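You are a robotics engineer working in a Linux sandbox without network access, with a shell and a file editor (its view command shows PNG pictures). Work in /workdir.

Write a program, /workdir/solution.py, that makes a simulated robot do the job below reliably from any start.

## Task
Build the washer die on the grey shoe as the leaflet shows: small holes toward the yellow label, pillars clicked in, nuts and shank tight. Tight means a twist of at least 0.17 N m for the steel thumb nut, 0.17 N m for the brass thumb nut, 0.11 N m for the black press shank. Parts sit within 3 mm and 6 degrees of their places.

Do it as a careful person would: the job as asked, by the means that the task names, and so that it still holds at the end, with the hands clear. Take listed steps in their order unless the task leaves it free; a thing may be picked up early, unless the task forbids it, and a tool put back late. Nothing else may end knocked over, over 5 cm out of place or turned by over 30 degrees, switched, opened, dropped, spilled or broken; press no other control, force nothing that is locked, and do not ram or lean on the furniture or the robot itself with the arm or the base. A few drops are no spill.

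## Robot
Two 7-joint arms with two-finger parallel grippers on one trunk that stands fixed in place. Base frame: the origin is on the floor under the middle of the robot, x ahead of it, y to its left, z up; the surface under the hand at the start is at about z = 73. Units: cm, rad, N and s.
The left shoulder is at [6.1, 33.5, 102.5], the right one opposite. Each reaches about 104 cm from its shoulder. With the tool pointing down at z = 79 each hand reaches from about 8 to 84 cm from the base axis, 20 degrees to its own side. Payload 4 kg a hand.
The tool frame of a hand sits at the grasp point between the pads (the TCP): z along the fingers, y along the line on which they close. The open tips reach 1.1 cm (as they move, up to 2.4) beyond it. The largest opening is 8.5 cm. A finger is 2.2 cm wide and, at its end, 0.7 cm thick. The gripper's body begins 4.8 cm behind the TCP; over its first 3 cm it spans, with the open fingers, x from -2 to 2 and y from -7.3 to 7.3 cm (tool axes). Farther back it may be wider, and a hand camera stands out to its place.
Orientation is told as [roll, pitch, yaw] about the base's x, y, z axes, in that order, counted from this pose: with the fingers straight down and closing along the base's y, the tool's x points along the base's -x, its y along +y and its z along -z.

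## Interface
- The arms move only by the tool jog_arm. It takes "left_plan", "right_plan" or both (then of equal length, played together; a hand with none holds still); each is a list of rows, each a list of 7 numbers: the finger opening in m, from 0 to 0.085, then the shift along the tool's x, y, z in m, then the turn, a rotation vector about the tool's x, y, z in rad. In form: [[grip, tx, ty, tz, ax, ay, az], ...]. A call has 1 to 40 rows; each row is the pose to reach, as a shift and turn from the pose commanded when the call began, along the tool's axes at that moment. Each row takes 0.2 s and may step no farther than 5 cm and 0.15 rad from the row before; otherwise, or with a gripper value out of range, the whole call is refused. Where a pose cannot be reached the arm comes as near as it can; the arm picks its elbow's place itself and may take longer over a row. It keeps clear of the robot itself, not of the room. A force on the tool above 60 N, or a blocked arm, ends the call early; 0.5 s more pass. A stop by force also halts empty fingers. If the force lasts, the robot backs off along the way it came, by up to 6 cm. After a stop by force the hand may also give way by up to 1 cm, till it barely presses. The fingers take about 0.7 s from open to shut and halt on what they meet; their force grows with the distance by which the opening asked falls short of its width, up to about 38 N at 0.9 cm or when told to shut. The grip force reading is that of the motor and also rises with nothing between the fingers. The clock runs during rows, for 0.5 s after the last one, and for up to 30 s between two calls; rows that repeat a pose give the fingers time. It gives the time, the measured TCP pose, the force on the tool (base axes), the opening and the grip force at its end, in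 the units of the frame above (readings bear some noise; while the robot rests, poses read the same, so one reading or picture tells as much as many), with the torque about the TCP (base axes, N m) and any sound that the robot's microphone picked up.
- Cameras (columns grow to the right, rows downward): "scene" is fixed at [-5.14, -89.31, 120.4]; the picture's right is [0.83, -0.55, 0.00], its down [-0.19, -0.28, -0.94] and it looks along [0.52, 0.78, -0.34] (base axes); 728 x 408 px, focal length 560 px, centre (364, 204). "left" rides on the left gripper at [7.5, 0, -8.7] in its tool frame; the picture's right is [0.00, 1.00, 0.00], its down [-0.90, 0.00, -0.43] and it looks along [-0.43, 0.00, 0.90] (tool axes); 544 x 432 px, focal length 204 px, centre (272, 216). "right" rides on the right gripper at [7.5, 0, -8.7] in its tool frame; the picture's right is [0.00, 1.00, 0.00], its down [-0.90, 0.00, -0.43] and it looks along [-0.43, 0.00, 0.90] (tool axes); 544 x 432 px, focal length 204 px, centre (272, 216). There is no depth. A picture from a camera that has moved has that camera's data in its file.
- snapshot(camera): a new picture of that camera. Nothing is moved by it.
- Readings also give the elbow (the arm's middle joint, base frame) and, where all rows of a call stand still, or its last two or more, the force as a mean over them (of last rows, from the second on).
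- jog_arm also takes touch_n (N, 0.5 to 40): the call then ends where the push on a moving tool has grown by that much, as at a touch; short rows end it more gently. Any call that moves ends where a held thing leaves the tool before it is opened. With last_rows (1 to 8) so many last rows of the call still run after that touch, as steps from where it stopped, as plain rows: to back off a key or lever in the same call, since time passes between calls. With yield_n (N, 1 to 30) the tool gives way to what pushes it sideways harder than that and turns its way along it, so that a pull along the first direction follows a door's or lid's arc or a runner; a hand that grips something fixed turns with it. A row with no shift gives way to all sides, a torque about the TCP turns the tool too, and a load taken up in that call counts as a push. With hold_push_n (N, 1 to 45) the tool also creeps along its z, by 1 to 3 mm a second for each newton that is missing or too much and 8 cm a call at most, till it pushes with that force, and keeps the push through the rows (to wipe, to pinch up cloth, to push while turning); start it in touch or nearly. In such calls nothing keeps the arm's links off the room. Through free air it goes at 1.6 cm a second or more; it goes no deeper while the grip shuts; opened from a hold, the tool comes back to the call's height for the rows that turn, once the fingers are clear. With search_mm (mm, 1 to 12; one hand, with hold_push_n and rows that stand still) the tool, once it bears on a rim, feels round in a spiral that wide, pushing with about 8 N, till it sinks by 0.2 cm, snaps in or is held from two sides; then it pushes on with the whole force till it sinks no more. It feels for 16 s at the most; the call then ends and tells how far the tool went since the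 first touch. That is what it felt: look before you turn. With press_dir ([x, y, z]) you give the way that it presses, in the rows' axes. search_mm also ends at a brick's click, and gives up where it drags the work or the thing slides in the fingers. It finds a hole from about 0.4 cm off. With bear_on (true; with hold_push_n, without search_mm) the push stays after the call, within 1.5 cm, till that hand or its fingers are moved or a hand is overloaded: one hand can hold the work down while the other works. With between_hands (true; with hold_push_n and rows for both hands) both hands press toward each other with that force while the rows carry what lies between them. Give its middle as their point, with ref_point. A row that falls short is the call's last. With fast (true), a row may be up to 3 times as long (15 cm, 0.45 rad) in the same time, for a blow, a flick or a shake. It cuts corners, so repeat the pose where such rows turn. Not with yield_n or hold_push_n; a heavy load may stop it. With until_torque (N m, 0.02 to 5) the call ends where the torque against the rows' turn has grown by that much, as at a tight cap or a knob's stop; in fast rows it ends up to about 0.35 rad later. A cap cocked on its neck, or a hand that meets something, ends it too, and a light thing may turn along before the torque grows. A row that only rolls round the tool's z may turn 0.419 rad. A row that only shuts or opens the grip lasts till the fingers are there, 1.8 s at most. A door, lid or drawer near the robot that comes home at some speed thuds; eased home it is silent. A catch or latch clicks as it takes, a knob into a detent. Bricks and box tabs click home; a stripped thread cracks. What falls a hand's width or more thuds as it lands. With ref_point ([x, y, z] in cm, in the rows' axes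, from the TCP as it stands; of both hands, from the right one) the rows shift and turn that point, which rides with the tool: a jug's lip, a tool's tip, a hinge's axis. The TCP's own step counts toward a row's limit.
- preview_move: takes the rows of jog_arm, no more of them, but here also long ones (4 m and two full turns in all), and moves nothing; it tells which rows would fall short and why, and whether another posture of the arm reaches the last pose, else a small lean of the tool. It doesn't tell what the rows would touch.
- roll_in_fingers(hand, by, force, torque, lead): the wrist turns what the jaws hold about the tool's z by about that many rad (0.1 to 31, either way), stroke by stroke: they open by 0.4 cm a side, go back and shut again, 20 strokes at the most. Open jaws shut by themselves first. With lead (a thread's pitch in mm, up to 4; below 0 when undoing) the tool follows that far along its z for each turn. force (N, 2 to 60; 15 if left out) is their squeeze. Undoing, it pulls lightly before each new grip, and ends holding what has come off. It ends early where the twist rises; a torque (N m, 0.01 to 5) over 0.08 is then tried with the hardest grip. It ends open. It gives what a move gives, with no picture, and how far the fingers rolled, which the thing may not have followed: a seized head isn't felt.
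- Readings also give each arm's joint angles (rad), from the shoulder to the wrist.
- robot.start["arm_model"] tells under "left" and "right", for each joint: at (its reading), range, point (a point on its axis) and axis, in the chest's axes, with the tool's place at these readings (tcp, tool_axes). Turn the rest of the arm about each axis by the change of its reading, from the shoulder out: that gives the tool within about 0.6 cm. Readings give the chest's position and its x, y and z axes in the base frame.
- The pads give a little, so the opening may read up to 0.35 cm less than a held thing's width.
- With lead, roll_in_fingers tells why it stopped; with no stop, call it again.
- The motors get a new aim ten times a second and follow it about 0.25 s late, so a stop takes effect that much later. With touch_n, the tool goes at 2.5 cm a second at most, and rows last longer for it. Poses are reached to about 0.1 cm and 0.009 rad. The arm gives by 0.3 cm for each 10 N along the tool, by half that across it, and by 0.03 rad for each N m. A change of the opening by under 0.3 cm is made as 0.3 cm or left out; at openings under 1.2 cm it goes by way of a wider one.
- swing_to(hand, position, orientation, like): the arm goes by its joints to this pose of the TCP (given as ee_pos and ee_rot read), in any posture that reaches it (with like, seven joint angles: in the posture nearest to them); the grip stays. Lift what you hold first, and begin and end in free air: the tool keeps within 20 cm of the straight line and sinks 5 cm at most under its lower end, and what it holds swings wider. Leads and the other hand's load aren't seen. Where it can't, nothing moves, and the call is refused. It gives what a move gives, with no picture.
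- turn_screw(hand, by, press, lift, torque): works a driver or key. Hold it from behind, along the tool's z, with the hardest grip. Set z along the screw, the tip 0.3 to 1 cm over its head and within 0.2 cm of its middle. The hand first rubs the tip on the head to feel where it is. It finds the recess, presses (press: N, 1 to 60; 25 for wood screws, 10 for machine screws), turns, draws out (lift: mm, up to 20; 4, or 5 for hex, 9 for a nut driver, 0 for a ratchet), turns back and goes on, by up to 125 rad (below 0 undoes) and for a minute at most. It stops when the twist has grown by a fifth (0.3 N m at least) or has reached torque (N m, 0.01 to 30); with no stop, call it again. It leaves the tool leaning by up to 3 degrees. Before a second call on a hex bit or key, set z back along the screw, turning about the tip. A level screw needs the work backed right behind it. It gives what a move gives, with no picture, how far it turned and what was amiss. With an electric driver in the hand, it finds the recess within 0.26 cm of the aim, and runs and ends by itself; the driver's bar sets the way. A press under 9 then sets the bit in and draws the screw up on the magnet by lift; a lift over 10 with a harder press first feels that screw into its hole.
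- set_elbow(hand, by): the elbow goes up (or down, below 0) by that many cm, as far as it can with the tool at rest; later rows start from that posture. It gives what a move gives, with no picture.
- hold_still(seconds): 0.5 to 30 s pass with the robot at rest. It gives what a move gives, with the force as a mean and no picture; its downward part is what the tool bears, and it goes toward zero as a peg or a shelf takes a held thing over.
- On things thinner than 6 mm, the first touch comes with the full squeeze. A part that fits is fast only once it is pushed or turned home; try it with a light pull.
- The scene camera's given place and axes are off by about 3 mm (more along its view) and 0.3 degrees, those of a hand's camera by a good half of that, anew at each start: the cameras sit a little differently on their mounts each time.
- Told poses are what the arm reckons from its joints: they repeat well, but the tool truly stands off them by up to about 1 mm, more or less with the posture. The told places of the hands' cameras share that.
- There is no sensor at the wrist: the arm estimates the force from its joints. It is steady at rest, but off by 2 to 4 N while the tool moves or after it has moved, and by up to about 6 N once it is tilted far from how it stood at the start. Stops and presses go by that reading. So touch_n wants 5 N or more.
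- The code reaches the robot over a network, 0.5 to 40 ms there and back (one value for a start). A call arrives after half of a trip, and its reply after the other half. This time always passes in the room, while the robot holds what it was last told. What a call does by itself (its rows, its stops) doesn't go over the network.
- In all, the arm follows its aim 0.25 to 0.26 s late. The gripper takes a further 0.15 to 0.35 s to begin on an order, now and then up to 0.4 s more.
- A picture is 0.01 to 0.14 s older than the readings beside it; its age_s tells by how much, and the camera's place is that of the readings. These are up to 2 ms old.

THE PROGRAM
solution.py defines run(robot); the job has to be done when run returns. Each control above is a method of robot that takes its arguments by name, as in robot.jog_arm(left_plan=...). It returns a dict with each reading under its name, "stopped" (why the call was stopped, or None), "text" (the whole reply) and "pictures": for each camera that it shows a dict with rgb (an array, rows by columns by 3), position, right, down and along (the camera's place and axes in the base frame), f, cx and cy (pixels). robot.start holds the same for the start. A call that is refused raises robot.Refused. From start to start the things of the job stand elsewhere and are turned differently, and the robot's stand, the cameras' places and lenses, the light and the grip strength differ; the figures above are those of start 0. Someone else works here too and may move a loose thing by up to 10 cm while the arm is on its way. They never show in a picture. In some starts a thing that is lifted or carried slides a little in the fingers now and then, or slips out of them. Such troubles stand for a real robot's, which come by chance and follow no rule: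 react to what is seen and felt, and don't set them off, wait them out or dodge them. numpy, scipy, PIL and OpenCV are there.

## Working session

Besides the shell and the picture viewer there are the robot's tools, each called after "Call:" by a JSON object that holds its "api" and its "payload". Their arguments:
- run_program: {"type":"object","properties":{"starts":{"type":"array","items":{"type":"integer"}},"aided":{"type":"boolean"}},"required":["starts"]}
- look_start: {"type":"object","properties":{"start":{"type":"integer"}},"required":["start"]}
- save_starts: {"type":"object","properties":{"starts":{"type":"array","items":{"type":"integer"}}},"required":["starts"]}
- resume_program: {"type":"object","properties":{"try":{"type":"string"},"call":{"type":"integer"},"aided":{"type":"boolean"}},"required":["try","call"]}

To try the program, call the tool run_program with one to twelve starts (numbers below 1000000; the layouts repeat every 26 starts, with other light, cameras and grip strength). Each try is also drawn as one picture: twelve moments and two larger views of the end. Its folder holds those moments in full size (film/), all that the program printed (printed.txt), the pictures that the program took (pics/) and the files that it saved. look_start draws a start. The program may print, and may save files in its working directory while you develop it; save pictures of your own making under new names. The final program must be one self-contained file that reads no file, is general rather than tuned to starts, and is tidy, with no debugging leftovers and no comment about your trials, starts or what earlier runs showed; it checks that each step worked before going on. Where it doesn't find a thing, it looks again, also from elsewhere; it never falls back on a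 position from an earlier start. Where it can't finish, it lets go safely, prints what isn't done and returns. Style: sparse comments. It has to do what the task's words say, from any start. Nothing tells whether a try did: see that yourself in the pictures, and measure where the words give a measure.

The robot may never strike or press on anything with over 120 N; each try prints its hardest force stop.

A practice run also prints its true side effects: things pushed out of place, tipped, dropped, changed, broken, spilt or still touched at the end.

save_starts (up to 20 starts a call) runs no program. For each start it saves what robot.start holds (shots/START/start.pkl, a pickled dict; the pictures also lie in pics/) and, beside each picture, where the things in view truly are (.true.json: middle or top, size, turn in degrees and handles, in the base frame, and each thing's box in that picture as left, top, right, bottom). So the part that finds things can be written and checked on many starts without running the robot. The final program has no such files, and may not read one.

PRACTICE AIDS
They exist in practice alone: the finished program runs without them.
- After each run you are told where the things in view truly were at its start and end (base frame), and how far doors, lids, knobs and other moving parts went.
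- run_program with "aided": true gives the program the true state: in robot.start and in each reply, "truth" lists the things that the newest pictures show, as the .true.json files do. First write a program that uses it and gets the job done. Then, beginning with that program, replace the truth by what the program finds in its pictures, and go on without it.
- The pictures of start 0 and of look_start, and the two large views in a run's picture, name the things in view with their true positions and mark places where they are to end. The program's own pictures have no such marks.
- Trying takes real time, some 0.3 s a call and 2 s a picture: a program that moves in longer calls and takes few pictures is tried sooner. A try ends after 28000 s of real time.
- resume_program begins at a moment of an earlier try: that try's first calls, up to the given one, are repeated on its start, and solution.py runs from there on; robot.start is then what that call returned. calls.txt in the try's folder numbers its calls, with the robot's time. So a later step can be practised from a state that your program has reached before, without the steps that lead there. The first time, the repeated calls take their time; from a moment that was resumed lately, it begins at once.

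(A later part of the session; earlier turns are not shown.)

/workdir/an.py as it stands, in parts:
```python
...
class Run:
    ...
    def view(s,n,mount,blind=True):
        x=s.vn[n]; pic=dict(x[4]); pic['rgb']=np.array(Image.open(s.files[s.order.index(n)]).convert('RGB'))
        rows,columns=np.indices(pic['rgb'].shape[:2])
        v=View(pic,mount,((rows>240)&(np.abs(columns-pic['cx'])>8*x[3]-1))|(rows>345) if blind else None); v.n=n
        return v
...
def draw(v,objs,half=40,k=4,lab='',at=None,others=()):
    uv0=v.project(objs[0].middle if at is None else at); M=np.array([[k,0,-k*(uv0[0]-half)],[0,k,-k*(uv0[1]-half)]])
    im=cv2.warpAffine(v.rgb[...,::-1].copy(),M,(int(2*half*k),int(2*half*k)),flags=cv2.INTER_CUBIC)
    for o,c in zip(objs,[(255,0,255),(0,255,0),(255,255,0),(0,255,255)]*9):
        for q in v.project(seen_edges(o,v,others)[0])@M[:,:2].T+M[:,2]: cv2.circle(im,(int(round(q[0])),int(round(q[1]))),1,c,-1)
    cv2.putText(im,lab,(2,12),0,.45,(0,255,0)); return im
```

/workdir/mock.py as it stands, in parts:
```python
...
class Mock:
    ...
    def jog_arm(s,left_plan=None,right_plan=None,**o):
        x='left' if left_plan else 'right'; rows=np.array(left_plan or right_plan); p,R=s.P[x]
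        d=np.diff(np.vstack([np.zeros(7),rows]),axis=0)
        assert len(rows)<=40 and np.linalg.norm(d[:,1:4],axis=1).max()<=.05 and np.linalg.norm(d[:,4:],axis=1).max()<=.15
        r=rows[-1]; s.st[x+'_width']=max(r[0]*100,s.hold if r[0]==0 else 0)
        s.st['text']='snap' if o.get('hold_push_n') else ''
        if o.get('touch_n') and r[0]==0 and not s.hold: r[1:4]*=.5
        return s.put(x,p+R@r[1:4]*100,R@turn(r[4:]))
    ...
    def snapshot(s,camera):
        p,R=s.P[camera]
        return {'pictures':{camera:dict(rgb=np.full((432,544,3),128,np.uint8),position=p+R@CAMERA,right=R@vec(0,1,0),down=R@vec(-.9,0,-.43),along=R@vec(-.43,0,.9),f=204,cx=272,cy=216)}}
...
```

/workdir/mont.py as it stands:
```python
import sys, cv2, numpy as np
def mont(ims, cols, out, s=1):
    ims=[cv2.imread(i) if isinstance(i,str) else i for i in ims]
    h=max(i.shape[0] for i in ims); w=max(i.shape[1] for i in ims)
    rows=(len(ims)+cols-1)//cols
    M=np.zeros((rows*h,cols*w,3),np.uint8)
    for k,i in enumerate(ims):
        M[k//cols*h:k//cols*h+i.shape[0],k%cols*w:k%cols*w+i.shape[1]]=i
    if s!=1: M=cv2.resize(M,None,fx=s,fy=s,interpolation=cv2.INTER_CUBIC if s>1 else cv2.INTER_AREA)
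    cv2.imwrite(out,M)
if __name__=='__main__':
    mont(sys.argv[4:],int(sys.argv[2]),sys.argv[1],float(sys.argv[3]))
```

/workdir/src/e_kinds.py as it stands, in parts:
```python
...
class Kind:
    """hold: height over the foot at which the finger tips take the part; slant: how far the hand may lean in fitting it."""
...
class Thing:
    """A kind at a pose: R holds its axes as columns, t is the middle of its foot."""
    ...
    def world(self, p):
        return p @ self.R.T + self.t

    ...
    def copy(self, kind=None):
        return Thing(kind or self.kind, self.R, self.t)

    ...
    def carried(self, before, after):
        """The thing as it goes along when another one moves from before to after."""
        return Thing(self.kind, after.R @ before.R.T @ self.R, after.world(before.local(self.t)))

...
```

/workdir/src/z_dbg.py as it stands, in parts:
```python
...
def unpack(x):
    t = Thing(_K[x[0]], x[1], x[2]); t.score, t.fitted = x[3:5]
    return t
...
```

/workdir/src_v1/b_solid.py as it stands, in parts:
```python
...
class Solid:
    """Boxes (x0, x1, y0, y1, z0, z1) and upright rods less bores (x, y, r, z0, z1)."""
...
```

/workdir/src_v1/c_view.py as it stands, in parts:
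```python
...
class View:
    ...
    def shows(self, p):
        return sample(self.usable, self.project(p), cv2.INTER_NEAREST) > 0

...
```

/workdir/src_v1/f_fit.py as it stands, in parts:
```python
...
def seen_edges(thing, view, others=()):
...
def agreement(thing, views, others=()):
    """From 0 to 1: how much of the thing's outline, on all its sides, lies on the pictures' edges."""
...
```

Call:
{"api": "resume_program", "payload": {"try": "010_start5", "call": 547, "aided": true}}

```text
start 5: the program ran to its end; ended at 1508 s after 11 calls; force stops 0; side effects: none; picture: runs/012_start5/film.png
truly, at the start (base frame, cm): steel die plate middle [43.6, 32.1, 73.6], turned 100.0 degrees; small die ring middle [62.7, -14.1, 74.5], turned -68.0 degrees; large die ring middle [37.0, -7.9, 73.6], turned 126.0 degrees; blue stripper plate middle [39.5, 51.6, 73.5], turned -5.0 degrees; long punch plate middle [69.2, 32.5, 75.1], turned 99.0 degrees; green spacer plate middle [41.9, 13.8, 73.4], turned 166.0 degrees; red top plate middle [58.4, 42.9, 73.6], turned 75.0 degrees; small round punch middle [53.3, -11.7, 76.3], turned 160.0 degrees; large round punch middle [50.9, -29.0, 76.3], turned -12.0 degrees; yellow die spring middle [43.9, -23.4, 75.0], turned -173.0 degrees; brass guide bush middle [68.9, 4.5, 75.0], turned -74.0 degrees; yellow die spring middle [46.4, -18.0, 74.2], turned 97.0 degrees; brass guide bush middle [80.5, -18.8, 75.0], turned -54.0 degrees; steel thumb nut middle [43.0, -2.9, 73.7], turned 3.0 degrees; brass thumb nut middle [41.5, 2.5, 73.7], turned -63.0 degrees; guide pillar middle [70.0, -10.0, 78.9], turned -90.0 degrees
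truly, at the end (base frame, cm): blue stripper plate middle [57.2, 9.0, 76.9], turned -90.0 degrees; long punch plate middle [57.2, 9.0, 84.5], turned -90.0 degrees; green spacer plate middle [41.9, 13.8, 73.4], turned 166.0 degrees; red top plate middle [58.4, 42.9, 73.6], turned 75.0 degrees; small round punch middle [53.3, -11.7, 76.3], turned 161.0 degrees; large round punch middle [50.9, -29.0, 76.3], turned -12.0 degrees; brass guide bush middle [57.2, 17.0, 81.2], turned 5.0 degrees; steel thumb nut middle [57.2, 5.0, 78.1], turned -76.0 degrees; brass thumb nut middle [41.5, 2.5, 73.7], turned -63.0 degrees; guide pillar middle [57.2, 17.0, 78.6], turned -75.0 degrees; brass thumb nut middle [47.8, -34.1, 73.7], turned 34.0 degrees; guide pillar middle [57.2, 1.0, 78.6], turned 75.0 degrees; black press shank middle [79.0, -33.2, 74.2], turned -49.0 degrees; washer die leaflet middle [87.9, 12.2, 86.3], turned -90.0 degrees; die parts board middle [61.2, -20.5, 74.4], turned -90.0 degrees; orange washer pack middle [47.0, -68.5, 74.8], turned 0.0 degrees
x [57.23, 8.98, 84.88] [-0.002, -0.003, -1.572] F [-1.8, -0.4, 4.5] T [0.05, 0.29, -0.03] 
y [57.24, 8.98, 84.88] [0.0, -0.003, -1.572] F [-1.6, 0.9, 4.6] T [-0.24, 0.28, -0.17] 
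yaw [57.24, 8.97, 84.85] [0.002, -0.005, -1.569] F [0.0, 0.9, 4.6] T [-0.27, 0.41, -0.22] 
roll [57.2, 8.96, 84.75] [0.0, 0.0, -1.571] F [0.8, -0.4, 0.4] T [-0.1, 0.27, -0.05] 
pitch [57.2, 8.96, 84.75] [0.002, 0.0, -1.571] F [1.1, -1.0, 0.3] T [0.08, 0.43, -0.06] 
roll [57.24, 8.97, 84.67] [0.007, 0.001, -1.571] F [0.6, -0.5, 0.5] T [0.08, 0.16, -0.17] 
pitch [57.22, 8.98, 84.67] [-0.002, -0.01, -1.573] F [0.1, 0.9, -2.5] T [-0.51, 0.07, 0.06] 
down [57.25, 8.96, 84.65] [0.0, -0.01, -1.574] F [-2.6, 3.0, 6.0] T [-0.55, 0.18, -0.01] 
up [57.24, 8.95, 84.66] [-0.002, -0.009, -1.573] F [-0.3, 1.4, -2.8] T [-0.53, 0.13, 0.03] 
open [57.24, 8.94, 84.66] [0.002, -0.002, -1.573] F [0.4, 0.7, -0.7] T [-0.17, 0.17, 0.01] 
[('long punch plate', [57.2, 9.0, 84.5], 0, -90.0), ('brass guide bush', [57.2, 17.0, 81.2], 0, 5.0)]
```

```bash
cd /workdir && for s in 0 3 7 9 10 5; do echo "== $s"; grep -B1 "hold_push_n': 45" runs/010_start$s/log.txt | grep -v '^--' | sed -E 's/ T \[[^]]*\]//; s/ +#[0-9]+ [0-9]+s//; s/jog_a//; s/stopped.*//; s/ w 0.0 t [0-9]+//' | cut -c1-110; done; cat > a14.py <<'E'
from an import *
TOPK=Kind('top',Solid(rods=[(0,0,0.69,9.85,10)],pitch=0.08),'any')
for name in sys.argv[1:]:
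    r=Run(name); st=[x for x in r.notes if x[0]=='state']
    s0=[x for x in st if sum(t[0]=='guide pillar' and t[4] for t in x[2])==2][0]
    s1=[x for x in st if any(t[0]=='punch plate' and t[4] for t in x[2])] or [st[-1]]
    things=[unpack(t) for t in s0[2]]; out=[]
    for p in sorted([t for t in things if t.kind is PILLAR],key=lambda t:t.t[1]):
        res=[]
        for n,x in r.vn.items():
            if not s0[1]+8<n<min(s1[0][1],s0[1]+200): continue
            eye=np.array(x[4]['position']); d=eye-p.world(UP*10)
            if np.linalg.norm(d)>20 or d[2]<0.75*np.linalg.norm(d): continue
            v=r.view(n,s0[3][x[2]=='right']); q=Thing(TOPK,p.R,p.t)
            if len(seen_edges(q,v)[0])<45: continue
            fit(q,[v],(),(2,1.5,1.5),(0.3,0.3,0),(0,0,0)); sh=fit(things[0].copy(),[v],things[1:],(2,1.5),(0.15,0.15,0),(0,0,0.003))
            if agreement(q,[v])>0.5: res.append((q.t-p.carried(things[0],sh).t)[:2])
        out.append((len(res),np.median(res,0).round(3).tolist() if res else None,np.std(res,0).round(2).tolist() if res else None))
    print(name,out)
E
python3 a14.py 010_start{5,9,0,3,7,10} | cut -c1-160
```

```text
== 0
 r  {'touch_n': 6} [57.25  7.09 86.09] F [2.9 1.1 0.2] 
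 r  {'hold_push_n': 45} [57.3   7.12 85.97] F [-10.6  -8.3  44.8] heard: snap
 r  {'touch_n': 6} [57.25 -8.93 86.11] F [2.8 1.  2.5] 
 r  {'hold_push_n': 45} [57.34 -8.89 85.98] F [-7.6 -6.8 45.9] heard: snap
== 3
 r  {'touch_n': 6} [57.2   2.07 86.11] F [-0.3  0.9  1.6] 
 r  {'hold_push_n': 45} [57.27  2.11 85.98] F [-10.3  -8.9  45.4] heard: snap
 r  {'touch_n': 6} [ 57.21 -13.93  86.12] F [-0.6  0.9  1.1] 
 r  {'hold_push_n': 45} [ 57.2  -13.85  85.99] F [-11.9  -4.5  45. ] heard: snap
== 7
 r  {'touch_n': 6} [62.27  1.07 86.15] F [ 2.1 -0.9  1.8] 
 r  {'hold_push_n': 45} [62.39  1.15 86.02] F [-10.5  -7.8  44.3] heard: snap
 l  {'touch_n': 6} [62.26 17.02 86.12] F [ 0.4 -0.5  1.8] 
 l  {'hold_push_n': 45} [62.27 17.06 86.02] F [-13.4   6.1  45.1] heard: snap
== 9
 r  {'touch_n': 6} [57.39 -4.01 86.21] F [ 0.9 -0.3  0.6] 
 r  {'hold_push_n': 45} [57.46 -4.02 86.09] F [-10.8 -10.8  45.9] heard: snap
 r  {'touch_n': 6} [57.26 12.04 86.23] F [ 0.1 -0.7  0.7] 
 r  {'hold_push_n': 45} [57.35 12.07 86.11] F [-11.3 -11.1  44.2] heard: snap
== 10
 r  {'touch_n': 6} [62.26  1.09 86.06] F [ 0.7 -0.1  2. ] 
 r  {'hold_push_n': 45} [62.31  1.1  85.91] F [-13.   -9.5  45.6] heard: snap
 l  {'touch_n': 6} [62.28 17.03 86.1 ] F [-1.   0.6  0.6] 
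 l  {'hold_push_n': 45} [62.38 16.93 85.98] F [-14.2   4.9  45.2] heard: snap
== 5
 r  {'touch_n': 6} [57.3   1.07 86.12] F [ 0.3 -0.3  1.5] 
 r  {'hold_push_n': 45} [57.4   1.12 86.  ] F [-11.2  -7.8  45. ] heard: snap
 l  {'touch_n': 6} [57.29 16.98 86.12] F [ 0.7 -0.5  0.7] 
 l  {'hold_push_n': 45} [57.27 16.96 85.97] F [-11.    4.8  45.6] heard: snap
010_start5 [(0, None, None), (30, [0.051, 0.086], [0.04, 0.06])]
010_start9 [(0, None, None), (5, [-0.149, 0.034], [0.1, 0.04])]
010_start0 [(0, None, None), (3, [0.055, -0.037], [0.03, 0.03])]
010_start3 [(0, None, None), (4, [-0.0, 0.082], [0.05, 0.05])]
010_start7 [(3, [0.067, -0.112], [0.12, 0.05]), (0, None, None)]
010_start10 [(4, [0.048, 0.033], [0.03, 0.05]), (1, [-0.007, 0.211], [0.0, 0.0])]
```

```bash
cd /workdir && cat > exp3.py <<'E'
import numpy as np
def run(robot):
    s='left'
    def show(tag,r):
        print(tag,r[s+'_ee_pos'],r[s+'_ee_rot'],'F',r[s+'_force'],'T',r[s+'_ft_torque'],r['stopped'] or '')
        return r
    def jog(tag,rows,g=0,**o): return show(tag,robot.jog_arm(**{s+'_plan':[[g,*[v/100 for v in r[:3]],*r[3:]] for r in rows]},**o))
    last=0
    for k in range(9):
        rows=[[0,0,0,0.035*v,0,0] for v in (1,1,-1,-1)*3+(0,0)]
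        r=jog('rock',rows,hold_push_n=18)
        z=r[s+'_ee_pos'][2]
        if z<82.1 or abs(z-last)<0.02: break
        last=z
    r=robot.snapshot(camera=s)
    print([(t['name'],t['centre'],t['tilt'],t['yaw']) for t in r['truth'] if 'bush' in t['name'] or 'punch plate' in t['name'] or 'pillar' in t['name']])
E
cp exp3.py solution.py
```

```text
(no output)
```

Call:
{"api": "resume_program", "payload": {"try": "010_start5", "call": 547, "aided": true}}

```text
start 5: the program ran to its end; ended at 1517 s after 10 calls; force stops 0; side effects: wd holder is still touched; picture: runs/013_start5/film.png
truly, at the start (base frame, cm): steel die plate middle [43.6, 32.1, 73.6], turned 100.0 degrees; small die ring middle [62.7, -14.1, 74.5], turned -68.0 degrees; large die ring middle [37.0, -7.9, 73.6], turned 126.0 degrees; blue stripper plate middle [39.5, 51.6, 73.5], turned -5.0 degrees; long punch plate middle [69.2, 32.5, 75.1], turned 99.0 degrees; green spacer plate middle [41.9, 13.8, 73.4], turned 166.0 degrees; red top plate middle [58.4, 42.9, 73.6], turned 75.0 degrees; small round punch middle [53.3, -11.7, 76.3], turned 160.0 degrees; large round punch middle [50.9, -29.0, 76.3], turned -12.0 degrees; yellow die spring middle [43.9, -23.4, 75.0], turned -173.0 degrees; brass guide bush middle [68.9, 4.5, 75.0], turned -74.0 degrees; yellow die spring middle [46.4, -18.0, 74.2], turned 97.0 degrees; brass guide bush middle [80.5, -18.8, 75.0], turned -54.0 degrees; steel thumb nut middle [43.0, -2.9, 73.7], turned 3.0 degrees; brass thumb nut middle [41.5, 2.5, 73.7], turned -63.0 degrees; guide pillar middle [70.0, -10.0, 78.9], turned -90.0 degrees
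truly, at the end (base frame, cm): blue stripper plate middle [57.2, 9.0, 76.9], turned -90.0 degrees; long punch plate middle [57.2, 9.0, 82.8], turned -90.0 degrees; green spacer plate middle [41.9, 13.8, 73.4], turned 166.0 degrees; red top plate middle [58.4, 42.9, 73.6], turned 75.0 degrees; small round punch middle [53.3, -11.7, 76.3], turned 161.0 degrees; large round punch middle [50.9, -29.0, 76.3], turned -12.0 degrees; brass guide bush middle [57.2, 1.0, 81.2], turned -89.0 degrees; brass guide bush middle [57.2, 17.0, 81.2], turned 6.0 degrees; brass thumb nut middle [41.5, 2.5, 73.7], turned -63.0 degrees; guide pillar middle [57.2, 17.0, 78.6], turned -75.0 degrees; brass thumb nut middle [47.8, -34.1, 73.7], turned 34.0 degrees; black press shank middle [79.0, -33.2, 74.2], turned -49.0 degrees; washer die leaflet middle [87.9, 12.2, 86.3], turned -90.0 degrees; die parts board middle [61.2, -20.5, 74.4], turned -90.0 degrees; orange washer pack middle [47.0, -68.5, 74.8], turned 0.0 degrees; green anchor pack middle [41.0, -76.5, 74.8], turned 3.0 degrees
rock [57.26, 8.92, 84.38] [0.007, -0.001, -1.571] F [-4.7, 3.5, 14.4] T [-0.32, 0.21, -0.08] 
rock [57.24, 8.91, 84.21] [0.014, -0.002, -1.571] F [-2.6, 2.7, 13.4] T [-0.23, 0.14, 0.03] 
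rock [57.23, 8.91, 84.01] [0.012, -0.002, -1.571] F [-3.5, 2.6, 13.5] T [-0.33, 0.14, -0.08] 
rock [57.24, 8.92, 83.85] [0.015, -0.001, -1.571] F [-3.1, 1.1, 12.6] T [0.12, 0.04, -0.09] 
rock [57.26, 8.9, 83.63] [0.009, -0.003, -1.571] F [-3.2, 2.1, 13.3] T [-0.16, 0.25, -0.09] 
rock [57.25, 8.9, 83.43] [0.012, -0.002, -1.571] F [-3.4, 2.1, 13.1] T [-0.02, 0.09, 0.0] 
rock [57.24, 8.91, 83.25] [0.012, -0.003, -1.571] F [-3.8, 1.6, 13.3] T [0.13, 0.12, -0.07] 
rock [57.24, 8.91, 83.06] [0.012, 0.0, -1.571] F [-3.6, 1.6, 12.7] T [-0.17, 0.3, -0.13] 
rock [57.25, 8.9, 82.87] [0.016, -0.002, -1.571] F [-4.1, 2.8, 13.4] T [-0.25, 0.14, -0.01] 
[('long punch plate', [57.2, 9.0, 82.8], 1, -90.0), ('brass guide bush', [57.2, 1.0, 81.2], 0, -89.0), ('brass guide bush', [57.2, 17.0, 81.2], 0, 6.0), ('guide pillar', [57.2, 17.0, 78.6], 0, -75.0)]
```

```bash
cd /workdir
cat > a19.py <<'E'
from an import *
ims=[]
for name,p,k in (('010_start10',vec(76.3,-33.9,75.1),4),('010_start2',vec(46.2,-61.7,73.8),2)):
    r=Run(name); c=[]
    for n,x in r.vn.items():
        if n>(120 if k==4 else 700): continue
        c.append((np.linalg.norm(np.array(x[4]['position'])-p),n))
    j=0
    for d,n in sorted(c):
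        v=r.view(n,np.zeros(6))
        if v.shows(p[None])[0] and j<k:
            j+=1; ims.append(draw(v,[],55,3,f'{n} d{d:.0f}',at=p))
mont(ims,3,'v/a.png')
E
python3 a19.py; grep -E '^(faint|fixtures)' runs/010_start10/log.txt | head -4 | cut -c1-420
```

```text
fixtures [<shoe [62.22  9.06 75.6 ] tilt 0 yaw -90.0 s 0.59>, <board [ 66.24 -20.49  74.35] tilt 0 yaw -89.9 s 0.72>, <leaflet [89.32 13.86 86.21] tilt 28 yaw -2.5 s 0.89>]
faint [<large punch [ 38.5  -13.94  75.43] tilt 0 yaw 0.0 s 0.47>, <small punch [56.53  6.59 75.43] tilt 0 yaw 0.0 s 0.40>, <press shank [ 72.54 -54.4   74.2 ] tilt 90 yaw -157.6 s 0.18>, <press shank [ 45.96 -58.67  74.2 ] tilt 90 yaw -85.6 s 0.17>] missing ['press shank']
faint [<large punch [ 38.52 -13.97  75.43] tilt 0 yaw -0.0 s 0.50>, <small punch [56.53  6.6  75.43] tilt 0 yaw 0.0 s 0.35>, <press shank [ 82.56 -54.45  74.2 ] tilt 90 yaw -170.1 s 0.14>] missing ['press shank']
faint [<large punch [ 38.52 -13.97  75.43] tilt 0 yaw -0.0 s 0.50>, <small punch [56.53  6.6  75.43] tilt 0 yaw 0.0 s 0.35>, <press shank [ 51.37 -58.83  74.2 ] tilt 90 yaw 88.6 s 0.12>] missing ['press shank']
```

```bash
cd /workdir && wc -l src/*.py && cat build.py ed.py
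```

```text
   49 src/a_head.py
   91 src/b_solid.py
   89 src/c_view.py
  247 src/d_arm.py
  127 src/e_kinds.py
  133 src/f_fit.py
  135 src/g_find.py
  139 src/h_scene.py
  126 src/i_grasp.py
  250 src/j_robot.py
  182 src/k_plan.py
  342 src/l_job.py
   69 src/z_dbg.py
 1979 total
import glob,sys,re
final='final' in sys.argv
out=''.join(open(f).read() for f in sorted(glob.glob('/workdir/src/[a-y]*.py')))
if final: out=''.join(l for l in out.splitlines(True) if not l.rstrip().endswith('#DBG')); out=re.sub(r'\n{4,}','\n\n\n',out).rstrip()+'\n'
else: out+='\n\n'+open('/workdir/src/z_dbg.py').read()
open('/workdir/solution.py','w').write(out); compile(out,'solution.py','exec'); print(len(out.splitlines()),'lines')
def sub(f,a,b):
    f='/workdir/src/'+f; s=open(f).read(); assert s.count(a)==1,(f,a,s.count(a)); open(f,'w').write(s.replace(a,b))
```

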